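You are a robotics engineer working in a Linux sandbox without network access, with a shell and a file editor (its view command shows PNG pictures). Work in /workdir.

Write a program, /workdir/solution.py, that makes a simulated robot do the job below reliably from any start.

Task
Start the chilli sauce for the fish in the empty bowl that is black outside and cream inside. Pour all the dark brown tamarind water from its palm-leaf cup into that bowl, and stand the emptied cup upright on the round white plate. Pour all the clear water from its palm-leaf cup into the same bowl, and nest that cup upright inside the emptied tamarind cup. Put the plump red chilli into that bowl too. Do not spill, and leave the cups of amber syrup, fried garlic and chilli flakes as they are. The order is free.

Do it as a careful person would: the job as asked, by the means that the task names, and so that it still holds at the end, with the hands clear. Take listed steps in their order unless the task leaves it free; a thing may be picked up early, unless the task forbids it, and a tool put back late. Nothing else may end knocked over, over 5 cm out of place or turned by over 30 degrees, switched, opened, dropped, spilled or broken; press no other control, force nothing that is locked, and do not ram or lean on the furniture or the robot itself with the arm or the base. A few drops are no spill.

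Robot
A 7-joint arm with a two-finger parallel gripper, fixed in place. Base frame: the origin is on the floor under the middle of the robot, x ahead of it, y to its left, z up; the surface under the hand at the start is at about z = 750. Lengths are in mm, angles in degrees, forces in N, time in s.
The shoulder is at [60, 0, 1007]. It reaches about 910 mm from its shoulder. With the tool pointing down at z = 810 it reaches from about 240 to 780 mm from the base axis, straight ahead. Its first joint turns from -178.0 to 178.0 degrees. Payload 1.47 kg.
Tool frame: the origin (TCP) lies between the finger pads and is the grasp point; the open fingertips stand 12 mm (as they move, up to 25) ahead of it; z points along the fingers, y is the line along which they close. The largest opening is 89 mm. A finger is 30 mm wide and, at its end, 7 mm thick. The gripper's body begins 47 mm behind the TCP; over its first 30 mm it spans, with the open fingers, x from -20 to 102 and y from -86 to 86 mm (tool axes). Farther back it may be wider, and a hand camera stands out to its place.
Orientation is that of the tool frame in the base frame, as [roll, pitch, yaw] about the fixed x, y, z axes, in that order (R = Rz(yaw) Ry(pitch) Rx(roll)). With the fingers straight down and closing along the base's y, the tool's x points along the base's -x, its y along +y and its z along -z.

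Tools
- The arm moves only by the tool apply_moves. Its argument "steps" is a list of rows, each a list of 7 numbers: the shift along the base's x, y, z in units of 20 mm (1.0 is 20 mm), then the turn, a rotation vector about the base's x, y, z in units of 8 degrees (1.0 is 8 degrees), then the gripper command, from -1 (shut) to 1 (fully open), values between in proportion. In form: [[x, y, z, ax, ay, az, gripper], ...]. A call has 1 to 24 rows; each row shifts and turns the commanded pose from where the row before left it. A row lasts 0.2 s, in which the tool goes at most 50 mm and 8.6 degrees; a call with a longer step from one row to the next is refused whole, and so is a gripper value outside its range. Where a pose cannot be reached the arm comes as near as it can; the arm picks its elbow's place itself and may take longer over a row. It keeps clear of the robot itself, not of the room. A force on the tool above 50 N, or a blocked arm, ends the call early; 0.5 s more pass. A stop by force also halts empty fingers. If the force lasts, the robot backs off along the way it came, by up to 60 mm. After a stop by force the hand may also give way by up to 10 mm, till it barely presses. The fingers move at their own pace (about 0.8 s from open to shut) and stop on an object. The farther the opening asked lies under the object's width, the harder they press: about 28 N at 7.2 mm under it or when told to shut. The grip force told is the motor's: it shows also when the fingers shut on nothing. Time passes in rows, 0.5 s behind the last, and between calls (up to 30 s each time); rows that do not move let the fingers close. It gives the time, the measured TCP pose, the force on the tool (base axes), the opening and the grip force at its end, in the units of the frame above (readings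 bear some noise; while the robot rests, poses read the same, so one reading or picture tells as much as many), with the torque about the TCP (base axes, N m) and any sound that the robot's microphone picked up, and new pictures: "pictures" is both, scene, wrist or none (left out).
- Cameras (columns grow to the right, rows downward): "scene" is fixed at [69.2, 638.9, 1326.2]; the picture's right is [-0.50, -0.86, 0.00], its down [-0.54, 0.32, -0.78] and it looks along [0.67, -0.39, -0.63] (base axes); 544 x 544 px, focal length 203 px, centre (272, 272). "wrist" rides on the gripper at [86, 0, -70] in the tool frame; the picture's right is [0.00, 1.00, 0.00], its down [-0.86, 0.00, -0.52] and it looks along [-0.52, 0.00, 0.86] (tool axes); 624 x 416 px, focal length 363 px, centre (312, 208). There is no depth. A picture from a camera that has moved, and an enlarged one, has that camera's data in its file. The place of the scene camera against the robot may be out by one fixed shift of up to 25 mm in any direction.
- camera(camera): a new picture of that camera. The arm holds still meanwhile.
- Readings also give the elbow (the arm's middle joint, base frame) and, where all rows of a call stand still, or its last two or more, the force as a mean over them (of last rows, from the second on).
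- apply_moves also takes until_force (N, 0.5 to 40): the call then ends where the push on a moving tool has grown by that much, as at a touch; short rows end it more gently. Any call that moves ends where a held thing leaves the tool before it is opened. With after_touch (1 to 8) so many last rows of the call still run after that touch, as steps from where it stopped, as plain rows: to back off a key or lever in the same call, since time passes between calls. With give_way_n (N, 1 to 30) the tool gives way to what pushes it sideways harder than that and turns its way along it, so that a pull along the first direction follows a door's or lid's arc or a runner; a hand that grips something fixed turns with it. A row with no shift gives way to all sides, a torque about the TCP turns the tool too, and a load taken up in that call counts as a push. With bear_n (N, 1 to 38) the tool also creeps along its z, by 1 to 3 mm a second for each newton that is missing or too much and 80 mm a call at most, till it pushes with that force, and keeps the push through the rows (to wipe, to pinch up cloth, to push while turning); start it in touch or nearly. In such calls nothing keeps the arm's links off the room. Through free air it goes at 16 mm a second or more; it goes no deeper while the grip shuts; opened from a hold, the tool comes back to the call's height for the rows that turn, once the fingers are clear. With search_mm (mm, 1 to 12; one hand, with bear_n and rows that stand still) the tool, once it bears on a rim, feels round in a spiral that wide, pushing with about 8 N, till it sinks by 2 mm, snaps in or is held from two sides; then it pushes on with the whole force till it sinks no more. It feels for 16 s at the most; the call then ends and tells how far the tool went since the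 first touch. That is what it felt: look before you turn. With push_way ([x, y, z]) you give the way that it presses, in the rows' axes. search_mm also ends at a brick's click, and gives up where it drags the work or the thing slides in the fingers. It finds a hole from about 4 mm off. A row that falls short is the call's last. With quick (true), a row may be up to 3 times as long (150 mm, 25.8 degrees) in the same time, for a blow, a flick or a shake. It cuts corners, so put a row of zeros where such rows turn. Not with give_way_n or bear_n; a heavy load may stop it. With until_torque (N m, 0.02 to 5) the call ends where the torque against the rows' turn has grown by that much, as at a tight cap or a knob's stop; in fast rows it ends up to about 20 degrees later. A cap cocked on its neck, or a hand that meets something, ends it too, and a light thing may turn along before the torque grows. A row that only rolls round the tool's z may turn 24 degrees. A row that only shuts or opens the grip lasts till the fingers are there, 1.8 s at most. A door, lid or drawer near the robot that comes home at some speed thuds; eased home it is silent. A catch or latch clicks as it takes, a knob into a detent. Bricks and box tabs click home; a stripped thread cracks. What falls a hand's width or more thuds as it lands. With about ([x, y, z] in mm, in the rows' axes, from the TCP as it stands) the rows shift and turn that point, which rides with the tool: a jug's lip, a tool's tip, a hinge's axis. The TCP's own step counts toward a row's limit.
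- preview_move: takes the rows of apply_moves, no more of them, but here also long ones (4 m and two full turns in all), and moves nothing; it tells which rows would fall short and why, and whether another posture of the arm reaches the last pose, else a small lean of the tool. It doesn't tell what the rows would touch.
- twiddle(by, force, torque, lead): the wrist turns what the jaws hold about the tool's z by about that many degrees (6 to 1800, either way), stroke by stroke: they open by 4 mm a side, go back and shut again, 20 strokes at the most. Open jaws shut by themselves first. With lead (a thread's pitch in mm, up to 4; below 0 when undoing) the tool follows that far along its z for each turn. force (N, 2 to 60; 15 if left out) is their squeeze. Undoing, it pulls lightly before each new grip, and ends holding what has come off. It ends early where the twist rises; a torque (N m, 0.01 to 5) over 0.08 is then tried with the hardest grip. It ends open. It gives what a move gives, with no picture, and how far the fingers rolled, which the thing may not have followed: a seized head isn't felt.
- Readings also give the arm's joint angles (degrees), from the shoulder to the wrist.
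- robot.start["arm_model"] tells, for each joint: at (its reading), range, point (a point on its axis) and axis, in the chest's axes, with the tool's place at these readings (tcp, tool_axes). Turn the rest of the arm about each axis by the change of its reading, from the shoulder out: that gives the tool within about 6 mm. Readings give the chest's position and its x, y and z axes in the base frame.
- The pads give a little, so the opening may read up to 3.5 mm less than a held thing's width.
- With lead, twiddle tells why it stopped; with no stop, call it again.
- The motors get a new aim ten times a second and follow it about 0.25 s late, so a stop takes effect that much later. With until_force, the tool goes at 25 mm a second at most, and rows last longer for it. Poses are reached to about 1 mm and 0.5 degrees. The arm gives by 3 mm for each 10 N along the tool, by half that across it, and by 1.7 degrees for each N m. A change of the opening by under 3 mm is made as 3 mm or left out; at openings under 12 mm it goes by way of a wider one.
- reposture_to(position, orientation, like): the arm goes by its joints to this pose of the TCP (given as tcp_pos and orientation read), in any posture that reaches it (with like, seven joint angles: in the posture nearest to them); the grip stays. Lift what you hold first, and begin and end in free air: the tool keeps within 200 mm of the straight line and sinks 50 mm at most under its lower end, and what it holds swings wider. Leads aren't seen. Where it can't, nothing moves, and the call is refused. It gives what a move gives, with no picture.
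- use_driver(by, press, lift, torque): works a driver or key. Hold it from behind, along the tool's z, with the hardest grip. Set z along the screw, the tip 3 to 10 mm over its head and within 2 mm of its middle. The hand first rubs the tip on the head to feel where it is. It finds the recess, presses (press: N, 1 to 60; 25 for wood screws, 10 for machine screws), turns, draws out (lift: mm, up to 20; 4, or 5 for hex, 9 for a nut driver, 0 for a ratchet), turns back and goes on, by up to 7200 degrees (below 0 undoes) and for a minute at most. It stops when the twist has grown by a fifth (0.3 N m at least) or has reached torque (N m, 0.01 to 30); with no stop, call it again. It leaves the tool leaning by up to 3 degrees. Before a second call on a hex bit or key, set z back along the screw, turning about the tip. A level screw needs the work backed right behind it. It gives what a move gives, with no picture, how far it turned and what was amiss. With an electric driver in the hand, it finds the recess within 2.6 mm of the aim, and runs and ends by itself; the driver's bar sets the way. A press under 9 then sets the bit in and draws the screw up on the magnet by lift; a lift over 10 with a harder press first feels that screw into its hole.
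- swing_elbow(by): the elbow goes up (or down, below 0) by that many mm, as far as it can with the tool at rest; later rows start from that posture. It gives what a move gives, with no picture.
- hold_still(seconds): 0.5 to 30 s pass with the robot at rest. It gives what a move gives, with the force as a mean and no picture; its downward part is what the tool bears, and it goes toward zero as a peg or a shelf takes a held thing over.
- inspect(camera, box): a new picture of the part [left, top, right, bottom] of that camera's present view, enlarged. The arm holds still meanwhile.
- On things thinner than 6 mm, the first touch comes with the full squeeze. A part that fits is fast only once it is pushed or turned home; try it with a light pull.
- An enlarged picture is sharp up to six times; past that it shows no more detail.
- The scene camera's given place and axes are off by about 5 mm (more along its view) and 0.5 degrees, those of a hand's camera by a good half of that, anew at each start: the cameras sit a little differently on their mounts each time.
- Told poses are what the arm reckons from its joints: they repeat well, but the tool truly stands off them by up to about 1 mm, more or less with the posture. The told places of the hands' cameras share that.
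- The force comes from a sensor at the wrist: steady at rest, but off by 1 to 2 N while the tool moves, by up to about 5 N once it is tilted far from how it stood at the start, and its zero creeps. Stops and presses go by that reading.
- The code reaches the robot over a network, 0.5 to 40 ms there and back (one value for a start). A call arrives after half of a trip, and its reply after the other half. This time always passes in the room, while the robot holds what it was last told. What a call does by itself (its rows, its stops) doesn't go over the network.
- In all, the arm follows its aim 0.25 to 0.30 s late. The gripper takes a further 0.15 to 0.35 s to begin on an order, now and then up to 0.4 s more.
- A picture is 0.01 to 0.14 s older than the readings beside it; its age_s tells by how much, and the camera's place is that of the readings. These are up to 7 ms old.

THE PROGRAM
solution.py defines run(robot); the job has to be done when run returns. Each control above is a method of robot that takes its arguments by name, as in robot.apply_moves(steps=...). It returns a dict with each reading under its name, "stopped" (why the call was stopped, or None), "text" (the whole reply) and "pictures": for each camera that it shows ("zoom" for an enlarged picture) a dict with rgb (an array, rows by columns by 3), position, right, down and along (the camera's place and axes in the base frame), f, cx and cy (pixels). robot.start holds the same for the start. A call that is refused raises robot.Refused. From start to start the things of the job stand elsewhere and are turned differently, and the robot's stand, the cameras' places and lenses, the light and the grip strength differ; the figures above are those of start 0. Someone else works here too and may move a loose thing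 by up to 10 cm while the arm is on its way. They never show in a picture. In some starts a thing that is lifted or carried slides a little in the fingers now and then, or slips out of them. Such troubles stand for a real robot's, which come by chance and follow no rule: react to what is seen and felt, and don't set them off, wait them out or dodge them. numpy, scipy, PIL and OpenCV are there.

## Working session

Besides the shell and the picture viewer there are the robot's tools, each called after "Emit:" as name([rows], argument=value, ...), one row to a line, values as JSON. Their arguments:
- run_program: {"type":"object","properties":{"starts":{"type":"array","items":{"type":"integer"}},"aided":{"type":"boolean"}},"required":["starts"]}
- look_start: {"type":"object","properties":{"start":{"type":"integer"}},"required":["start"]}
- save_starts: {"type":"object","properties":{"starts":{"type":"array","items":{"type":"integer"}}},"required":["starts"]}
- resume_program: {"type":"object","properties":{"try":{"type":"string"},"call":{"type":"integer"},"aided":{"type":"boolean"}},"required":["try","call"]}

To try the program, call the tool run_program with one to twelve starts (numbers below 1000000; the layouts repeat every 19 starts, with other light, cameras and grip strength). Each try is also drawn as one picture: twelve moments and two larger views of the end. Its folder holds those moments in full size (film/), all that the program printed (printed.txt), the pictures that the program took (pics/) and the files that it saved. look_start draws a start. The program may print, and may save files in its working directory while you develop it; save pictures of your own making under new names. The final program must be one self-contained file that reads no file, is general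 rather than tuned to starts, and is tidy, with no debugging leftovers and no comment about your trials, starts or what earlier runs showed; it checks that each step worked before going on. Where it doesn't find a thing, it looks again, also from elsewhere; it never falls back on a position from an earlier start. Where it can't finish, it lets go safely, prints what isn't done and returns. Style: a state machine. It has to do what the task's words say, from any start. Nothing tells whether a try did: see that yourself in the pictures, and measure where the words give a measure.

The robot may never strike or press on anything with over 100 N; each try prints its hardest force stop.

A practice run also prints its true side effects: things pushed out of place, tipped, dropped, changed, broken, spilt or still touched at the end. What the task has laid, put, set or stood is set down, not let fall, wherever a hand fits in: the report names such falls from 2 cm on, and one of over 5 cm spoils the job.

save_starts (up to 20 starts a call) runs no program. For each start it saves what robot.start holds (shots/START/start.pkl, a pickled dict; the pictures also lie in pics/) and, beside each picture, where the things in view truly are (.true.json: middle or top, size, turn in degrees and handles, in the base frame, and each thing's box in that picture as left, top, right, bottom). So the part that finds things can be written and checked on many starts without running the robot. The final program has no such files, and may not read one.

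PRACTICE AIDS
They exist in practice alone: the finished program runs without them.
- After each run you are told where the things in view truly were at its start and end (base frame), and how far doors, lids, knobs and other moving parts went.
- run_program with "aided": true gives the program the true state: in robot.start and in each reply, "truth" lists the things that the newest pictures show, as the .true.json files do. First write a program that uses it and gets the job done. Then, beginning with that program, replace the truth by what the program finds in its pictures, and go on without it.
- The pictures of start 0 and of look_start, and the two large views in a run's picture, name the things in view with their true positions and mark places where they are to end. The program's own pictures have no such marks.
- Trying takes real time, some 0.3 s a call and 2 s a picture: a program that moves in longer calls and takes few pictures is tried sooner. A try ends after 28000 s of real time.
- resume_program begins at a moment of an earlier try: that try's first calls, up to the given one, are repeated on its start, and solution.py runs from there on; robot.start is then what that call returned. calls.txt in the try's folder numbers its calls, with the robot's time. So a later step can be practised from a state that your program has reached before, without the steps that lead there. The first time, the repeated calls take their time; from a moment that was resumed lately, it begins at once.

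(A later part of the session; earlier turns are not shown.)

View /tmp/a.png

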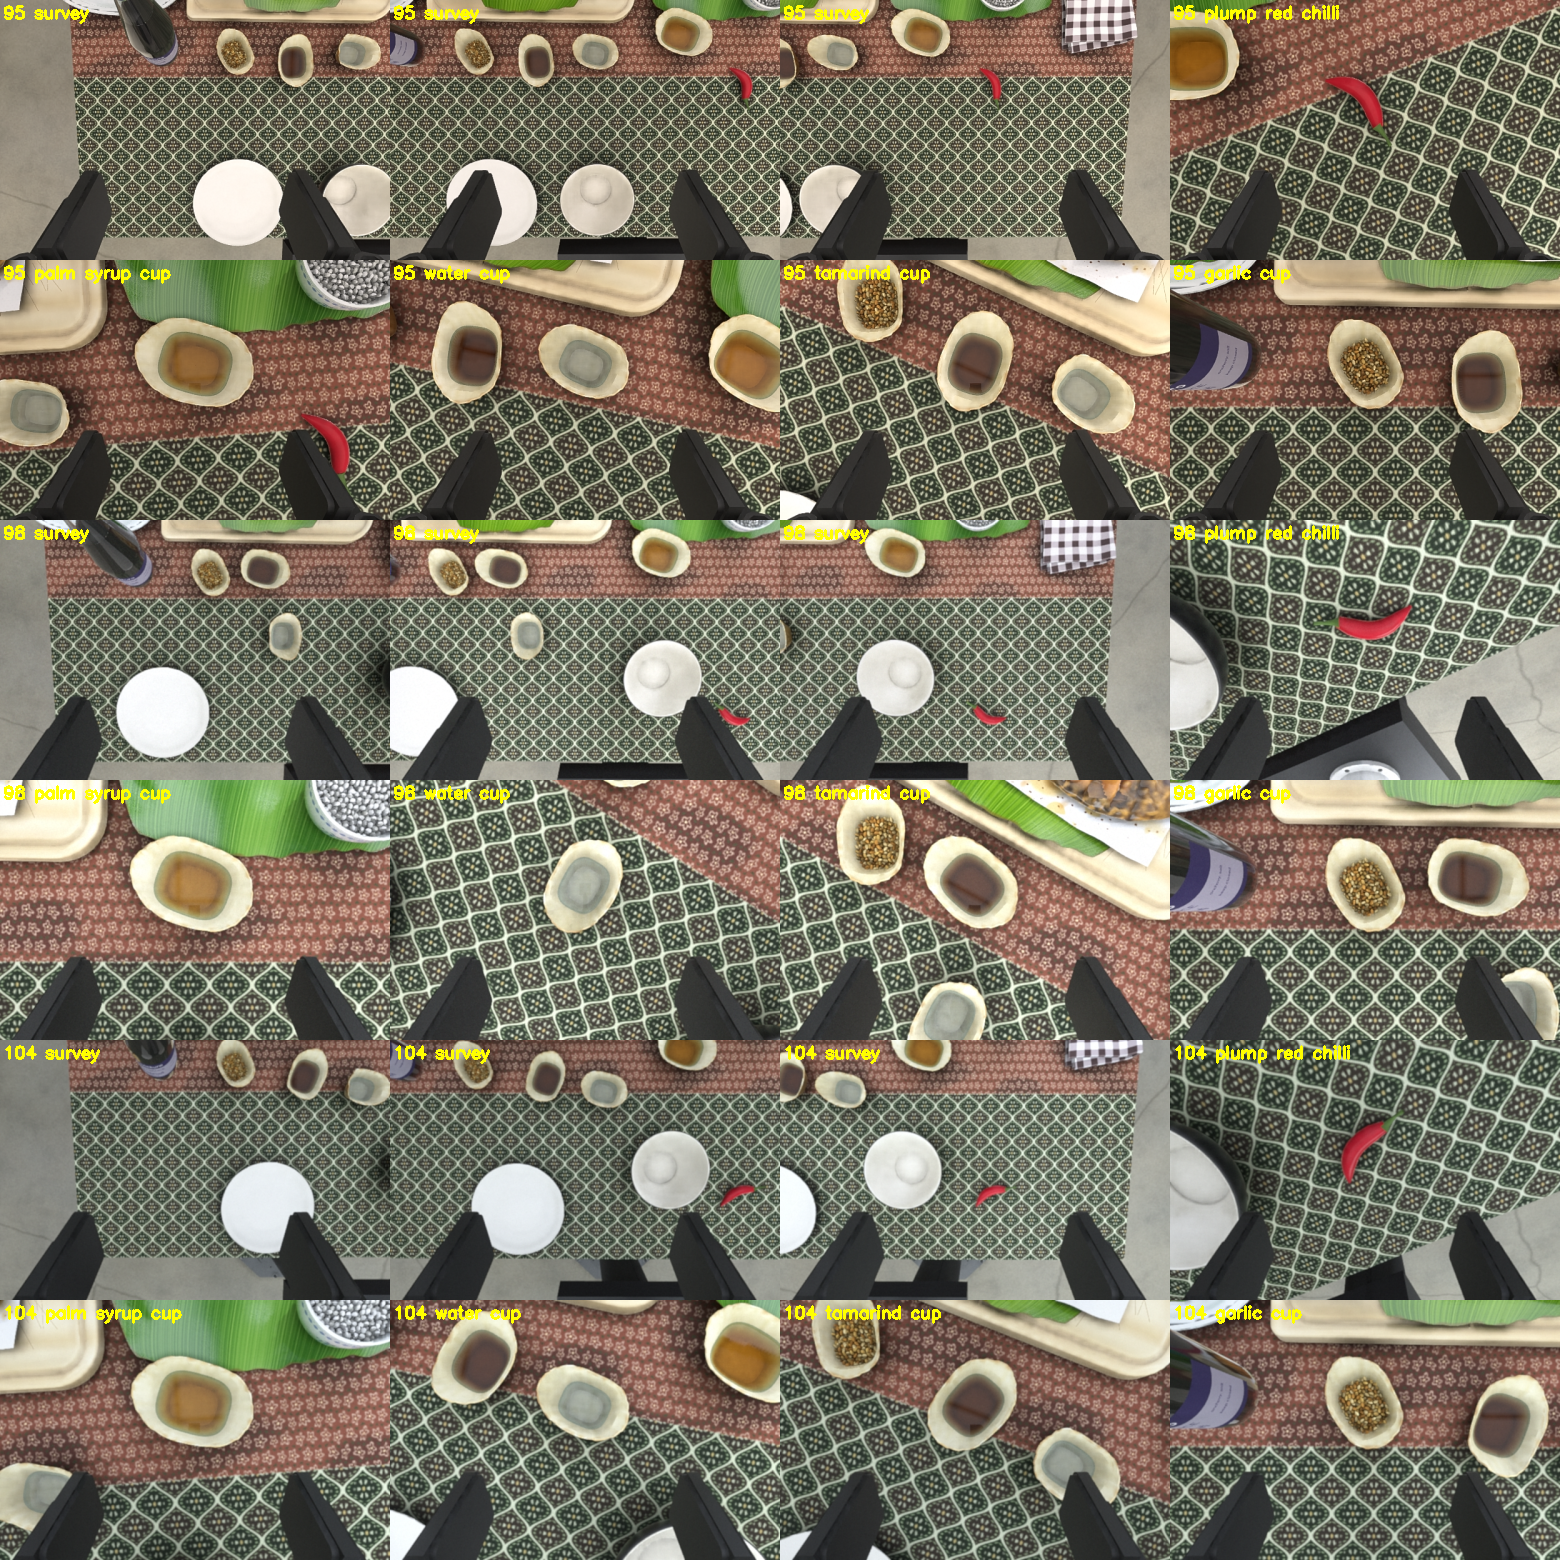

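```bash
mkdir -p /workdir/src; cd /workdir; cat > src/a_head.py <<'E'
"""Start the chilli sauce: chilli, tamarind water and clear water go into the bowl, the cups onto the plate.

Lengths are in mm, angles in degrees, places in the base frame. The job is the state machine `Job`.
"""
from dataclasses import dataclass, replace

import cv2
import numpy as np
from scipy import ndimage
from scipy.optimize import least_squares
from scipy.spatial.transform import Rotation

TABLE = 750.0
WORK_AREA = (150.0, 790.0, -480.0, 780.0)       # x from, x to, y from, y to

CAMERA = np.array([86.0, 0.0, -70.0])           # the wrist camera in the tool frame
CAMERA_LEAN = 31.0
OPEN = 89.0
DOWN = np.diag([-1.0, 1.0, -1.0])               # fingers down, camera behind the heading
UP = np.array([0.0, 0.0, 1.0])


# ---------------------------------------------------------------- geometry

def wrap(angle):
    return (angle + 180.0) % 360.0 - 180.0


def turn(yaw, pitch=0.0, roll=0.0):
    return Rotation.from_euler("xyz", [roll, pitch, yaw], degrees=True).as_matrix()


def heading(yaw):
    return np.array([np.cos(np.radians(yaw)), np.sin(np.radians(yaw)), 0.0])


def apart(a, b):
    return float(np.hypot(a[0] - b[0], a[1] - b[1]))


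def tip_length(opening):
    """How far the fingertips stand ahead of the TCP."""
    return float(np.interp(opening, [15, 45, 59, 75, OPEN], [25.1, 23.4, 21.0, 17.0, 12.3]))


# ---------------------------------------------------------------- the things

@dataclass(frozen=True, eq=False)
class Shape:
    """A vessel, known by its rim: points round it, counter-clockwise, from the middle of its foot."""
    rim: np.ndarray
    round: bool

    @property
    def length(self):
        return float(np.ptp(self.rim[:, 0]))

    @property
    def width(self):
        return float(np.ptp(self.rim[:, 1]))

    @property
    def height(self):
        return float(self.rim[:, 2].mean())


def round_shape(radius, height):
    return Shape(np.array([heading(a) * radius + UP * height for a in range(0, 360, 4)]), True)


def boat_shape(*scale):
    """A palm-leaf cup: a boat with its low end toward +x and its high end toward -x."""
    side = np.array([(51, 0, 33.8), (49.2, 8.1, 33.8), (44.9, 16, 33.3), (39, 24, 31.8), (29.2, 31.1, 30.7),
                     (15.2, 35, 30.7), (0, 35.6, 30.6), (-15, 34.5, 30.3), (-29, 31, 32), (-39.5, 24.3, 36.6),
                     (-45.5, 16.1, 41.5), (-48.9, 8, 43.7), (-50.2, 0, 44.1)])
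    loop = np.vstack([side, side[-2::-1] * (1, -1, 1)])
    steps = np.arange(0, len(loop) - 1, 1 / 3)
    return Shape(np.stack([np.interp(steps, range(len(loop)), c) for c in loop.T], 1) * scale, False)


SHAPES = {
    "bowl": round_shape(74.0, 67.0),
    "plate": round_shape(99.0, 19.0),
    "tamarind": boat_shape(1.0, 1.0, 1.0),
    "water": boat_shape(0.923, 0.922, 1.09),
    "syrup": boat_shape(1.173, 1.187, 0.93),
}


@dataclass
class Thing:
    """Something seen: where its foot is, which way it points and how well the picture bears that out."""
    kind: str
    at: np.ndarray
    yaw: float = 0.0
    support: float = 1.0
    seen: float = 1.0

    def points(self, local):
        return local @ turn(self.yaw).T + self.at


E
cat > src/b_see.py <<'E'
# ---------------------------------------------------------------- seeing

class View:
    """A picture with its camera, and the parts of it that the hand hides."""

    def __init__(self, picture):
        self.rgb = cv2.GaussianBlur(picture["rgb"].astype(np.float32), (0, 0), 0.7)
        self.eye = np.array(picture["position"], float)
        self.axes = np.array([picture[k] for k in ("right", "down", "along")], float)
        self.f = picture["f"]
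        self.centre = np.array([picture["cx"], picture["cy"]]) - 0.5
        self.hidden = np.zeros(self.rgb.shape[:2], np.uint8)

    def depth(self, points):
        return np.maximum((points - self.eye) @ self.axes[2], 1.0)

    def project(self, points):
        return (points - self.eye) @ self.axes[:2].T * (self.f / self.depth(points))[..., None] + self.centre

    def hide(self, points, margin=3):
        hull = cv2.convexHull(self.project(points).round().astype(np.int32))
        cv2.fillConvexPoly(self.hidden, hull, 1)
        cv2.polylines(self.hidden, [hull], True, 1, 2 * margin)

    def pixels(self, image, uv):
        """The image at these pixel places; NaN where they are hidden or outside the picture."""
        uv = np.ascontiguousarray(uv, np.float32)
        grid = uv.reshape(len(uv), -1, 2)
        values = cv2.remap(image, grid, None, cv2.INTER_LINEAR)
        unseen = cv2.remap(self.hidden, grid, None, cv2.INTER_NEAREST, borderValue=1)
        values[unseen > 0] = np.nan
        return values.reshape(uv.shape[:-1] + image.shape[2:])

    def colours(self, points):
        values = self.pixels(self.rgb, self.project(points))
        return values[np.isfinite(values[..., 0])]

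    def plan(self, image, z, area, step):
        """The image as seen from straight above in the plane at height z, and the place of each cell."""
        x, y = np.meshgrid(np.arange(area[0], area[1], step), np.arange(area[2], area[3], step), indexing="ij")
        places = np.stack([x, y, np.full_like(x, z)], -1)
        return self.pixels(image, self.project(places)), places

    def paleness(self):
        """High on the cream and white things, low on the cloth."""
        pale = self.rgb[..., :2].min(-1)
        return pale / max(float(np.percentile(pale, 97)), 1.0)

    def yellowness(self):
        """High on palm leaf, low on white china."""
        return 4.0 * (1.0 - (self.rgb[..., 2] + 10) / (self.rgb[..., :2].mean(-1) + 10))

    def redness(self):
        return np.log((self.rgb[..., 0] + 12) / (self.rgb[..., 1] + 12))


def around(place, reach):
    return place[0] - reach, place[0] + reach, place[1] - reach, place[1] + reach


def disc(size):
    size = 2 * int(size / 2) + 1
    return cv2.getStructuringElement(cv2.MORPH_ELLIPSE, (size, size))


def likely_places(view, image, shape, foot, area, most):
    """Rough (x, y, yaw) of places where the image is high just inside the shape's rim and low just outside."""
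    step = 4.0 if shape.round else 2.5
    border = shape.length / 2 + 14
    plan, places = view.plan(image, foot + shape.height, np.add(area, [-border, border] * 2), step)
    seen = np.isfinite(plan).astype(np.float32)
    plan = cv2.morphologyEx(np.nan_to_num(plan, nan=9.0), cv2.MORPH_OPEN, disc(3)) * seen
    half = int(border / step)
    yaws = [0] if shape.round else range(0, 180, 15)
    scores = []
    for yaw in yaws:
        mask = np.zeros((2 * half + 1,) * 2, np.uint8)
        outline = (shape.rim @ turn(yaw).T)[:, 1::-1] / step + half
        cv2.fillPoly(mask, [(outline * 16).astype(np.int32)], 1, shift=4)
        inset = (ndimage.distance_transform_edt(mask) - ndimage.distance_transform_edt(1 - mask)) * step
        means, shares = [], []
        for band in ((inset > 0) & (inset <= 9), (inset < 0) & (inset >= -9)):
            kernel = band.astype(np.float32) / band.sum()
            shares.append(cv2.filter2D(seen, -1, kernel, borderType=cv2.BORDER_CONSTANT))
            means.append(cv2.filter2D(plan, -1, kernel, borderType=cv2.BORDER_CONSTANT) / (shares[-1] + 0.05))
        scores.append((means[0] - means[1]) * (np.minimum(*shares) > (0.25 if shape.round else 0.5)))
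    best = np.max(scores, 0)
    peaks = np.argwhere((best == ndimage.maximum_filter(best, int(40 / step))) & (best > 0.1))
    peaks = sorted(map(tuple, peaks), key=lambda cell: -best[cell])[:most]
    return [(*places[cell][:2], yaws[int(np.argmax([s[cell] for s in scores]))]) for cell in peaks]


def fit_outline(view, image, outline, guess, spans=(7.0, 4.0, 2.5, 1.5), slack=1e3):
    """Move outline(parameters) onto the edges where the image falls off outward.

    Returns the parameters, the share of the visible outline that lies on an edge, and the visible share.
    """
    guess = fitted = np.array(guess, float)
    for span in spans:
        points = outline(fitted)
        uv = view.project(points)
        scale = (view.f / view.depth(points))[:, None]
        along = np.roll(uv, -1, 0) - np.roll(uv, 1, 0)
        along /= np.linalg.norm(along, axis=1, keepdims=True) + 1e-9
        out = along[:, ::-1] * (-1, 1)
        pitch, side = 0.25, int(np.clip(span, 2.0, 4.0) / 0.25)
        offsets = np.arange(-int(span / pitch) - side, int(span / pitch) + side + 1) * pitch
        line = uv[:, None] + (out * scale)[:, None] * offsets[:, None]
        profile = np.mean([view.pixels(image, line + (along * scale * s)[:, None]) for s in (-1.2, 0, 1.2)], 0)
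        visible = np.isfinite(profile).all(1)
        taper = np.linspace(0.3, 1.0, side)
        kernel = np.r_[taper, 0, -taper[::-1]] / taper.sum()
        fall = ndimage.correlate1d(np.nan_to_num(profile), kernel, axis=1)[:, side:-side]
        offsets = offsets[side:-side]
        pick = np.argmax(fall * np.exp(-0.5 * (offsets / span) ** 2), 1)
        edge = visible & (fall[np.arange(len(pick)), pick] > 0.07) & (np.abs(offsets[pick]) < span - pitch)
        if edge.sum() < 10:
            return fitted, 0.0, float(visible.mean())
        target = uv + out * scale * offsets[pick][:, None]

        def misses(parameters):
            off = ((view.project(outline(parameters)) - target) * out / scale).sum(1)
            return np.r_[off[edge], (parameters - guess) / slack]

        fitted = least_squares(misses, fitted, loss="cauchy", f_scale=max(span / 4, 0.6), max_nfev=12).x
    on_edge = np.exp(-0.5 * (misses(fitted)[:edge.sum()] / 1.2) ** 2)
    return fitted, float(on_edge.sum() / visible.sum()), float(visible.mean())


def fit_vessel(view, image, kind, foot, guess):
    """The vessel of this kind that fits best near the guess (x, y, yaw), whichever way it points."""
    shape = SHAPES[kind]
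    fits = []
    for yaw in [0.0] if shape.round else [guess[2], guess[2] + 180.0]:
        def outline(p):
            return shape.rim @ turn(p[2]).T + (p[0], p[1], foot)
        p, support, seen = fit_outline(view, image, outline, (guess[0], guess[1], yaw))
        fits.append(Thing(kind, np.array([p[0], p[1], foot]), wrap(p[2]), support, seen))
    return max(fits, key=lambda thing: thing.support)


def cup_contents(view, cup):
    """The colour in the middle of a cup as a share of its wall's colour, and how grainy it is."""
    rim = SHAPES[cup.kind].rim
    wall = view.colours(cup.points(rim * (0.88, 0.88, 0.9)))
    middle = view.colours(cup.points(np.vstack([rim * (s, s, 0) + UP * 16 for s in (0.1, 0.2, 0.3, 0.38)])))
    if len(wall) < 10 or len(middle) < 100:
        return None
    grain = np.abs(middle[3:, 1] - middle[:-3, 1])
    cream = np.percentile(wall, 70, axis=0)
    return np.median(middle, 0) / cream, float(np.median(grain) / cream[1])
E
cat > dev/ev1.py <<'E'
import pickle,glob,time,sys
exec(open('src/a_head.py').read()); exec(open('src/b_see.py').read())
np.set_printoptions(suppress=True,precision=2,linewidth=170)
def finger_points(w,s):
    t=tip_length(w)
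    return np.array([(x,s*(w/2+y),z) for x in (-16,16) for y,z in ((-1,t),(8,t),(-1,-47),(25,t-38),(42,-47))])
def mk(pic,p,R,w=89):
    v=View(pic)
    for s in (-1,1): v.hide(finger_points(w,s)@R.T+p)
    return v
KN={'tamarind cup':'tamarind','water cup':'water','palm syrup cup':'syrup','garlic cup':'garlic','cereal bowl':'bowl','side plate':'plate'}
if __name__=='__main__':
  rows={}
  for fn in sorted(glob.glob('runs/005_*/views.pkl')):
    T,o=pickle.load(open(fn,'rb'))
    for tag,pic,p,R,_ in o:
        v=mk(pic,p,R); img=v.paleness(); t0=time.time()
        for kind in ('tamarind','bowl','plate'):
          area=WORK_AREA if tag=='survey' else around(T[tag]['centre'],120)
          for g in likely_places(v,img,SHAPES[kind],TABLE,area,8 if kind=='tamarind' else 3):
            th=max([fit_vessel(v,img,k,TABLE,g) for k in (('tamarind','water','syrup') if kind=='tamarind' else (kind,))],key=lambda t:t.support)
            n=min([n for n in T if n in KN],key=lambda n:apart(T[n]['centre'],th.at)); d=apart(T[n]['centre'],th.at)
            if d>12: n='none'
            cc=cup_contents(v,th) if kind=='tamarind' else None
            rows.setdefault((tag=='survey',n,th.kind),[]).append([th.support,th.seen,d,abs(wrap(th.yaw-T[n]['yaw'])) if n!='none' and kind=='tamarind' else 0]+([*cc[0],cc[1]] if cc else [np.nan]*4))
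    print(fn,time.time()-t0,end='; ')
  print()
  import warnings; warnings.simplefilter('ignore')
  for k in sorted(rows):
    a=np.array(rows[k]); print(k,len(a)); print('    ',np.nanmin(a,0),np.nanmedian(a,0),np.nanmax(a,0))
E
time python3 dev/ev1.py
```

```text
runs/005_start100/views.pkl 0.4990816116333008; runs/005_start101/views.pkl 0.4298686981201172; runs/005_start102/views.pkl 0.5119960308074951; runs/005_start103/views.pkl 0.5136513710021973; runs/005_start104/views.pkl 0.5374817848205566; runs/005_start95/views.pkl 0.517791748046875; runs/005_start96/views.pkl 0.4004781246185303; runs/005_start97/views.pkl 0.48447251319885254; runs/005_start98/views.pkl 0.5349166393280029; runs/005_start99/views.pkl 0.6071648597717285; 
(False, 'cereal bowl', 'bowl') 14
     [0.33 0.2  1.32 0.    nan  nan  nan  nan] [0.91 1.   2.8  0.    nan  nan  nan  nan] [1.   1.   9.71 0.    nan  nan  nan  nan]
(False, 'cereal bowl', 'tamarind') 1
     [ 0.31  0.61  3.33 49.28  1.04  1.04  1.04  0.  ] [ 0.31  0.61  3.33 49.28  1.04  1.04  1.04  0.  ] [ 0.31  0.61  3.33 49.28  1.04  1.04  1.04  0.  ]
(False, 'garlic cup', 'tamarind') 1
     [  0.74   0.67   5.48 179.13   0.53   0.42   0.28   0.13] [  0.74   0.67   5.48 179.13   0.53   0.42   0.28   0.13] [  0.74   0.67   5.48 179.13   0.53   0.42   0.28   0.13]
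(False, 'garlic cup', 'water') 15
     [0.62 0.5  1.54 0.01 0.51 0.42 0.28 0.09] [  0.86   1.     3.34 173.55   0.57   0.47   0.31   0.11] [  0.94   1.     8.53 179.99   0.72   0.57   0.34   0.14]
(False, 'none', 'bowl') 160
     [ 0.    0.14 12.08  0.     nan   nan   nan   nan] [  0.33   0.36 114.23   0.      nan    nan    nan    nan] [  0.85   1.   479.62   0.      nan    nan    nan    nan]
(False, 'none', 'plate') 157
     [ 0.    0.13 18.22  0.     nan   nan   nan   nan] [  0.33   0.32 154.26   0.      nan    nan    nan    nan] [  0.81   1.   551.08   0.      nan    nan    nan    nan]
(False, 'none', 'syrup') 126
     [ 0.16  0.39 15.49  0.    0.13  0.13  0.15  0.  ] [ 0.29  1.   61.5   0.    0.98  0.98  0.97  0.01] [  0.77   1.   459.77   0.     1.32   1.27   1.4    0.29]
(False, 'none', 'tamarind') 100
     [ 0.    0.42 15.56  0.    0.38  0.28  0.23  0.  ] [  0.37   0.6  107.48   0.     0.84   0.89   0.83   0.03] [  0.86   1.   434.06   0.     1.39   1.33   1.36   0.24]
(False, 'none', 'water') 71
     [ 0.19  0.35 18.51  0.    0.3   0.28  0.23  0.  ] [  0.38   0.61 114.51   0.     0.84   0.86   0.82   0.03] [  0.77   1.   450.93   0.     1.54   1.99   2.44   0.21]
(False, 'palm syrup cup', 'syrup') 19
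     [0.5  0.51 0.63 0.41 0.62 0.41 0.12 0.  ] [  0.88   1.     3.89 175.08   0.67   0.51   0.34   0.01] [  0.96   1.     8.11 179.99   0.76   0.55   0.36   0.01]
(False, 'side plate', 'bowl') 5
     [0.19 1.   5.85 0.    nan  nan  nan  nan] [0.2  1.   8.77 0.    nan  nan  nan  nan] [ 0.23  1.   10.17  0.     nan   nan   nan   nan]
(False, 'side plate', 'plate') 14
     [0.32 0.14 0.58 0.    nan  nan  nan  nan] [0.7  1.   2.71 0.    nan  nan  nan  nan] [1.   1.   5.58 0.    nan  nan  nan  nan]
(False, 'tamarind cup', 'tamarind') 25
     [0.59 0.5  0.37 0.01 0.36 0.27 0.27 0.  ] [0.92 1.   2.81 0.74 0.39 0.31 0.32 0.  ] [  0.98   1.     5.58 178.19   0.47   0.36   0.34   0.01]
(False, 'water cup', 'tamarind') 7
     [0.59 0.38 1.08 0.86 0.68 0.7  0.7  0.01] [ 0.78  0.64  5.54 11.38  0.69  0.72  0.75  0.01] [  0.93   1.    10.76 177.43   0.7    0.73   0.8    0.01]
(False, 'water cup', 'water') 17
     [0.75 0.54 0.69 0.08 0.65 0.68 0.69 0.01] [0.92 0.79 2.99 0.61 0.7  0.73 0.77 0.01] [  0.96   1.     5.78 177.22   0.76   0.81   0.86   0.01]
(True, 'cereal bowl', 'bowl') 24
     [0.   0.06 0.53 0.    nan  nan  nan  nan] [0.98 0.83 3.7  0.    nan  nan  nan  nan] [1.   1.   8.87 0.    nan  nan  nan  nan]
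(True, 'garlic cup', 'water') 20
     [0.69 0.81 0.58 0.12 0.54 0.44 0.3  0.04] [  0.92   1.     3.18 176.61   0.58   0.47   0.32   0.05] [  0.98   1.     6.66 179.98   0.6    0.51   0.35   0.08]
(True, 'none', 'bowl') 66
     [ 0.    0.23 19.68  0.     nan   nan   nan   nan] [  0.43   0.36 122.72   0.      nan    nan    nan    nan] [  0.78   1.   208.97   0.      nan    nan    nan    nan]
(True, 'none', 'plate') 66
     [ 0.    0.2  29.44  0.     nan   nan   nan   nan] [  0.39   0.31 163.3    0.      nan    nan    nan    nan] [  0.67   0.91 209.21   0.      nan    nan    nan    nan]
(True, 'none', 'syrup') 83
     [ 0.21  0.39 17.15  0.    0.88  0.89  0.88  0.  ] [ 0.36  0.76 58.91  0.    0.99  1.    1.    0.01] [  0.89   1.   334.15   0.     1.33   1.41   1.52   0.09]
(True, 'none', 'tamarind') 50
     [ 0.2   0.38 15.29  0.    0.63  0.81  0.67  0.  ] [  0.55   0.69 161.41   0.     0.95   0.92   0.92   0.01] [  0.7    1.   394.31   0.     1.01   1.03   1.14   0.07]
(True, 'none', 'water') 18
     [ 0.29  0.43 12.78  0.    0.61  0.46  0.34  0.  ] [  0.49   0.51 102.17   0.     0.88   0.86   0.84   0.01] [  0.73   1.   111.22   0.     1.01   1.01   1.01   0.02]
(True, 'palm syrup cup', 'syrup') 20
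     [0.62 0.56 0.52 0.28 0.62 0.43 0.2  0.  ] [0.89 1.   3.88 1.46 0.65 0.49 0.32 0.01] [  0.98   1.     8.67 179.88   0.79   0.57   0.35   0.01]
(True, 'side plate', 'plate') 23
     [0.4  0.26 0.81 0.    nan  nan  nan  nan] [0.85 0.77 3.52 0.    nan  nan  nan  nan] [0.99 1.   7.78 0.    nan  nan  nan  nan]
(True, 'tamarind cup', 'tamarind') 22
     [0.91 0.54 0.92 0.01 0.33 0.24 0.23 0.  ] [0.97 1.   3.09 0.36 0.37 0.29 0.31 0.  ] [0.99 1.   6.31 1.3  0.39 0.31 0.33 0.01]
(True, 'water cup', 'tamarind') 1
     [  0.51   0.83  11.04 145.2    0.78   0.82   0.85   0.01] [  0.51   0.83  11.04 145.2    0.78   0.82   0.85   0.01] [  0.51   0.83  11.04 145.2    0.78   0.82   0.85   0.01]
(True, 'water cup', 'water') 26
     [0.72 0.54 0.61 0.03 0.65 0.68 0.71 0.  ] [0.93 1.   3.36 0.5  0.69 0.72 0.77 0.01] [0.98 1.   6.7  4.25 0.79 0.79 0.8  0.01]
real	1m6.019s
user	1m5.834s
sys	0m0.230s
```

```bash
cd /workdir; python3 - <<'E'
s=open('src/b_see.py').read()
s=s.replace('''    def __init__(self, picture):
        self.rgb = cv2.GaussianBlur(picture["rgb"].astype(np.float32), (0, 0), 0.7)
        self.eye = np.array(picture["position"], float)
        self.axes = np.array([picture[k] for k in ("right", "down", "along")], float)
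        self.f = picture["f"]
        self.centre = np.array([picture["cx"], picture["cy"]]) - 0.5
        self.hidden = np.zeros(self.rgb.shape[:2], np.uint8)
''','''    def __init__(self, picture, mount_error):
        self.rgb = cv2.GaussianBlur(picture["rgb"].astype(np.float32), (0, 0), 0.7)
        self.told_eye = np.array(picture["position"], float)
        self.told_axes = np.array([picture[k] for k in ("right", "down", "along")], float)
        self.f = picture["f"]
        self.centre = np.array([picture["cx"], picture["cy"]]) - 0.5
        self.hidden = np.zeros(self.rgb.shape[:2], np.uint8)
        self.remount(mount_error)

    def remount(self, error):
        """Allow for the camera sitting off on its mount: a shift and a turn, both in its own axes."""
        self.eye = self.told_eye + error[:3] @ self.told_axes
        self.axes = Rotation.from_rotvec(error[3:], degrees=True).as_matrix() @ self.told_axes
''')
s=s.replace('''    def hide(self''','''    def on_level(self, uv, z):
        rays = np.c_[(uv - self.centre) / self.f, np.ones(len(uv))] @ self.axes
        return self.eye + rays * ((z - self.eye[2]) / rays[:, 2:])

    def hide(self''')
s=s.replace('''def likely_places(''','''def matching_spots(first, second):
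    """Pixel places of the same spots of the tablecloth in two views."""
    step, patch, play = 1.25, 22, 13
    plans = [view.plan(view.rgb[..., 1].copy(), TABLE, WORK_AREA, step) for view in (first, second)]
    (a, places), (b, _) = plans
    here, there = [], []
    for i in range(patch + play, a.shape[0] - patch - play, 30):
        for j in range(patch + play, a.shape[1] - patch - play, 30):
            spot = a[i - patch:i + patch + 1, j - patch:j + patch + 1]
            field = b[i - patch - play:i + patch + play + 1, j - patch - play:j + patch + play + 1]
            if not np.isfinite(spot.sum() + field.sum()) or np.abs(np.diff(spot)).mean() < 4:
                continue
            match = cv2.matchTemplate(field, spot, cv2.TM_CCOEFF_NORMED)
            u, v = np.unravel_index(match.argmax(), match.shape)
            if match[u, v] < 0.7 or min(u, v) == 0 or max(u, v) == 2 * play:
                continue
            fine = [(c[0] - c[2]) / (2 * (c[0] - 2 * c[1] + c[2]) - 1e-9)
                    for c in (match[u - 1:u + 2, v], match[u, v - 1:v + 2])]
            here.append(places[i, j])
            there.append(places[i, j] + np.r_[(np.add((u, v), fine) - play) * step, 0])
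    return first.project(np.reshape(here, (-1, 3))), second.project(np.reshape(there, (-1, 3)))


def measure_mount_error(views):
    """The wrist camera's mounting error that makes these views agree about the tablecloth."""
    pairs = [(a, b, *matching_spots(a, b)) for i, a in enumerate(views) for b in views[i + 1:]]
    usual = np.array([3.0, 3.0, 3.0, 0.3, 0.3, 0.3])

    def misses(error):
        for view in views:
            view.remount(error)
        gaps = [(a.on_level(ua, TABLE) - b.on_level(ub, TABLE))[:, :2].ravel() for a, b, ua, ub in pairs]
        return np.concatenate(gaps + [error / usual])

    error = least_squares(misses, np.zeros(6), loss="soft_l1", f_scale=0.5, x_scale=usual).x
    misses(error)
    return error


def likely_places(''')
open('src/b_see.py','w').write(s)
s=open('dev/ev1.py').read()
s=s.replace("w=89):\n    v=View(pic)","w=89,err=np.zeros(6)):\n    v=View(pic,err)")
open('dev/ev1.py','w').write(s)
E
cat > dev/ev2.py <<'E'
__name__='x'
exec(open('dev/ev1.py').read())
import json
def loadpic(base):
    d=json.load(open(base+'.json')); d['rgb']=cv2.imread(base+'.png')[:,:,::-1]; return d
def toolpose(pic):
    r,d,a=[np.array(pic[k]) for k in ('right','down','along')]
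    s,c=0.5185,0.855
    R=np.stack([-c*d-s*a,r,-s*d+c*a],1); return np.array(pic['position'])-R@CAMERA,R
for fn in sorted(glob.glob('runs/005_*/views.pkl')):
    T,o=pickle.load(open(fn,'rb'))
    p0=loadpic(fn[:-9]+'pics/000_wrist')
    vs=[mk(p0,*toolpose(p0))]+[mk(pic,p,R) for tag,pic,p,R,_ in o[:3]]
    t0=time.time(); err=measure_mount_error(vs); t=time.time()-t0
    e2=measure_mount_error(vs+[mk(pic,p,R) for tag,pic,p,R,_ in o[3:]])
    print(fn[5:17],err,e2,round(t,1),[len(matching_spots(vs[0],v)[0]) for v in vs[1:]])
    for E in (np.zeros(6),err):
      out=[]
      for tag,pic,p,R,_ in o[3:]:
        if tag in KN and tag!='garlic cup':
            v=mk(pic,p,R,89,E); c=T[tag]['centre']
            th=fit_vessel(v,v.paleness(),KN[tag],TABLE,(c[0],c[1],T[tag]['yaw'])); out.append(f'{(th.at-c)[:2].round(1)} {th.support:.2f}')
      print('      ',*out)
E
python3 dev/ev2.py
```

```text
005_start100 [-1.39 -1.94  8.48 -0.11 -0.06 -0.2 ] [-1.44 -2.47  8.88 -0.05 -0.07 -0.18] 0.6 [14, 66, 99]
       [1.6 2.8] 0.54 [-3.1  0. ] 0.54 [-1.2  3.1] 0.65 [ 1.6 -3. ] 0.30 [3.9 0.4] 0.32
       [-0.4 -1.2] 0.87 [-0.5  0.7] 0.96 [-0.4  0.4] 0.96 [-0.7 -1.1] 0.95 [0.8 1.1] 0.55
005_start101 [ 1.71  1.37  1.36 -0.28 -0.23  0.32] [ 2.88 -0.33  1.64 -0.12 -0.12  0.32] 0.5 [79, 66, 40]
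       [0.2 1.8] 0.93 [-2.5  1.2] 0.96 [-1.6  2.3] 0.61 [-3.6  3. ] 0.46
       [-0.6 -0.6] 0.95 [-1.6 -1.1] 0.97 [-1.5 -0.9] 0.91 [-1.2  0.9] 0.54
005_start102 [-3.77  1.04 -2.44 -0.16  0.22  0.08] [-3.48  0.62 -1.87 -0.12  0.25  0.1 ] 0.5 [58, 60, 17]
       [ 2.2 -1.4] 0.92 [ 2.3 -2.1] 0.96 [2.6 0.3] 0.94 [ 1.8 -2.2] 0.99 [4.6 0.7] 0.69
       [0.8 1.2] 0.80 [0.7 2.3] 0.95 [-0.6  3.8] 0.97 [0.3 2.5] 0.88 [1.6 3.8] 0.49
005_start103 [ 1.    1.28 -3.38 -0.13  0.15  0.12] [ 1.23 -0.64 -3.41  0.08  0.17  0.14] 0.6 [29, 112, 121]
       [-0.2  3.2] 0.89 [-1.5  0.6] 0.83 [-3.   1.5] 0.76 [0. 0.] 0.00 [-0.6  0.9] 0.98
       [-1.2  0.7] 0.91 [-0.9  0.4] 0.90 [-2.2  0.7] 0.97 [0. 0.] 0.00 [-0.4  2.2] 0.61
005_start104 [ 2.41  1.07  5.37 -0.04  0.17  0.07] [2.91 0.36 5.32 0.04 0.21 0.09] 0.6 [48, 96, 95]
       [ 1.7 -1.3] 0.64 [0.3 0.9] 0.85 [-0.8  0.8] 0.87 [2.2 0.7] 0.48 [2.8 0.8] 0.39
       [0.5 1. ] 0.91 [-0.9 -1.2] 0.96 [-1.7 -1.3] 0.96 [-1.6 -1. ] 0.99 [ 0.5 -1.4] 0.69
005_start95/ [-0.24  0.46 -0.34  0.15  0.01 -0.04] [-0.8   0.44 -0.19  0.15 -0.04 -0.05] 0.6 [69, 123, 73]
       [0.5 1. ] 0.90 [-0.5  0.5] 0.95 [0.2 0.7] 0.96 [-1.6  0.6] 0.99 [-0.4  2. ] 0.70
       [-1.4 -0.5] 0.89 [-1.5  0.5] 0.95 [-0.9  0.5] 0.97 [-2.6  0.4] 0.98 [-1.1  1.3] 0.61
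005_start96/ [ 1.75  4.39  4.84 -0.02  0.22 -0.06] [ 1.72  3.54  4.76  0.07  0.22 -0.06] 0.4 [64, 98, 58]
       [ 3.7 -0.3] 0.64 [ 4.3 -0.2] 0.93 [2.6 0.9] 0.92 [ 3.9 -0.9] 0.88 [4.3 3.5] 0.49
       [0.1 1.8] 0.91 [-0.5 -1.4] 0.93 [-1.8 -1.5] 0.93 [-2.  -0.6] 0.99 [-0.2 -1. ] 0.81
005_start97/ [-0.87 -0.19 -3.46  0.05  0.21  0.07] [-0.36 -1.15 -3.38  0.15  0.26  0.05] 0.4 [11, 58, 116]
       [ 0.1 -1.3] 0.90 [-2.  -2.4] 0.88 [ 2.1 -3.6] 0.88 [-0.5 -3.5] 0.99 [ 1.5 -2.6] 0.98
       [0.5 0.2] 0.87 [-0.2 -1.2] 0.94 [-0.2 -1.1] 0.97 [-0.8 -1.7] 0.91 [-2.  -1.1] 0.56
005_start98/ [ 1.21 -0.28  8.52 -0.09  0.16 -0.06] [ 1.71  0.2   8.87 -0.14  0.2  -0.06] 0.4 [19, 80, 122]
       [-0.8 -2.8] 0.59 [-2.1  1.5] 0.57 [-1.7  0.1] 0.60 [1.6 0.3] 0.33 [ 1.3 -1.5] 0.32
       [-1.6 -0.1] 0.88 [-1.4  0.2] 0.95 [-2.2  1.4] 0.98 [-2.   0.7] 0.95 [-1.5 -0.2] 0.56
005_start99/ [ 1.16 -0.53  1.55  0.05 -0.06  0.03] [ 0.98 -0.7   1.75  0.07 -0.08  0.04] 0.4 [75, 71, 18]
       [-0.6  1.9] 0.79 [-1.   2.5] 0.94 [-1.3  3.4] 0.97 [-1.7  3.1] 0.68 [0.1 3.1] 0.47
       [-0.4  0.6] 0.87 [-0.5  1.2] 0.93 [-0.5  2.2] 0.96 [-1.5  0.8] 0.95 [0.7 2.1] 0.55
```

```bash
cd /workdir; cat > dev/ev3.py <<'E'
exec(open('dev/ev2.py').read().split('for fn in')[0])
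A=np.radians(np.arange(0,360,4))
for fn in sorted(glob.glob('runs/005_*/views.pkl'))[4:]:
    T,o=pickle.load(open(fn,'rb'))
    p0=loadpic(fn[:-9]+'pics/000_wrist')
    vs=[mk(p0,*toolpose(p0))]+[mk(pic,p,R) for tag,pic,p,R,_ in o]
    err=measure_mount_error(vs[:4]+vs[-2:])
    for tag,pic,p,R,_ in o[3:]:
        if tag in ('side plate','cereal bowl'):
            v=mk(pic,p,R,89,err); c=T[tag]['centre']; a=A-np.radians(T[tag]['yaw']); z=SHAPES[KN[tag]].height+750
            def ol(p):
                r=p[2]+p[3]*np.cos(2*a)+p[4]*np.sin(2*a)
                return np.c_[p[0]+r*np.cos(A),p[1]+r*np.sin(A),np.full(len(A),z)]
            print(tag,*[np.round(x,2) for x in fit_outline(v,v.paleness(),ol,(c[0],c[1],SHAPES[KN[tag]].length/2,0,0))],c)
E
python3 dev/ev3.py
```

```text
cereal bowl [471.68 -13.13  74.07   0.12  -0.25] 0.99 1.0 [473.0, -12.0, 784.0]
side plate [381.42 292.64 100.15  -0.06  -0.31] 1.0 1.0 [382.0, 294.0, 760.0]
cereal bowl [328.17 125.42  74.19   0.32  -0.11] 1.0 1.0 [331.0, 125.0, 784.0]
side plate [301.79 355.22 100.24  -0.13  -0.19] 1.0 1.0 [304.0, 355.0, 760.0]
cereal bowl [319.42 -62.69  73.99   0.14  -0.31] 1.0 1.0 [321.0, -62.0, 784.0]
side plate [404.61 217.47  99.82  -0.15  -0.32] 1.0 1.0 [405.0, 219.0, 760.0]
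cereal bowl [325.67 157.17  74.67   0.23  -0.07] 0.99 1.0 [327.0, 159.0, 784.0]
side plate [308.67 514.6  100.35  -0.08  -0.3 ] 1.0 1.0 [309.0, 516.0, 760.0]
cereal bowl [418.14   3.61  74.54   0.24  -0.24] 0.99 1.0 [421.0, 3.0, 784.0]
side plate [331.79 519.15 100.44  -0.07  -0.3 ] 1.0 1.0 [335.0, 519.0, 760.0]
cereal bowl [331.28  56.58  74.51   0.02  -0.14] 1.0 1.0 [333.0, 56.0, 784.0]
side plate [390.03 522.09 100.34  -0.11  -0.32] 1.0 1.0 [391.0, 520.0, 760.0]
```

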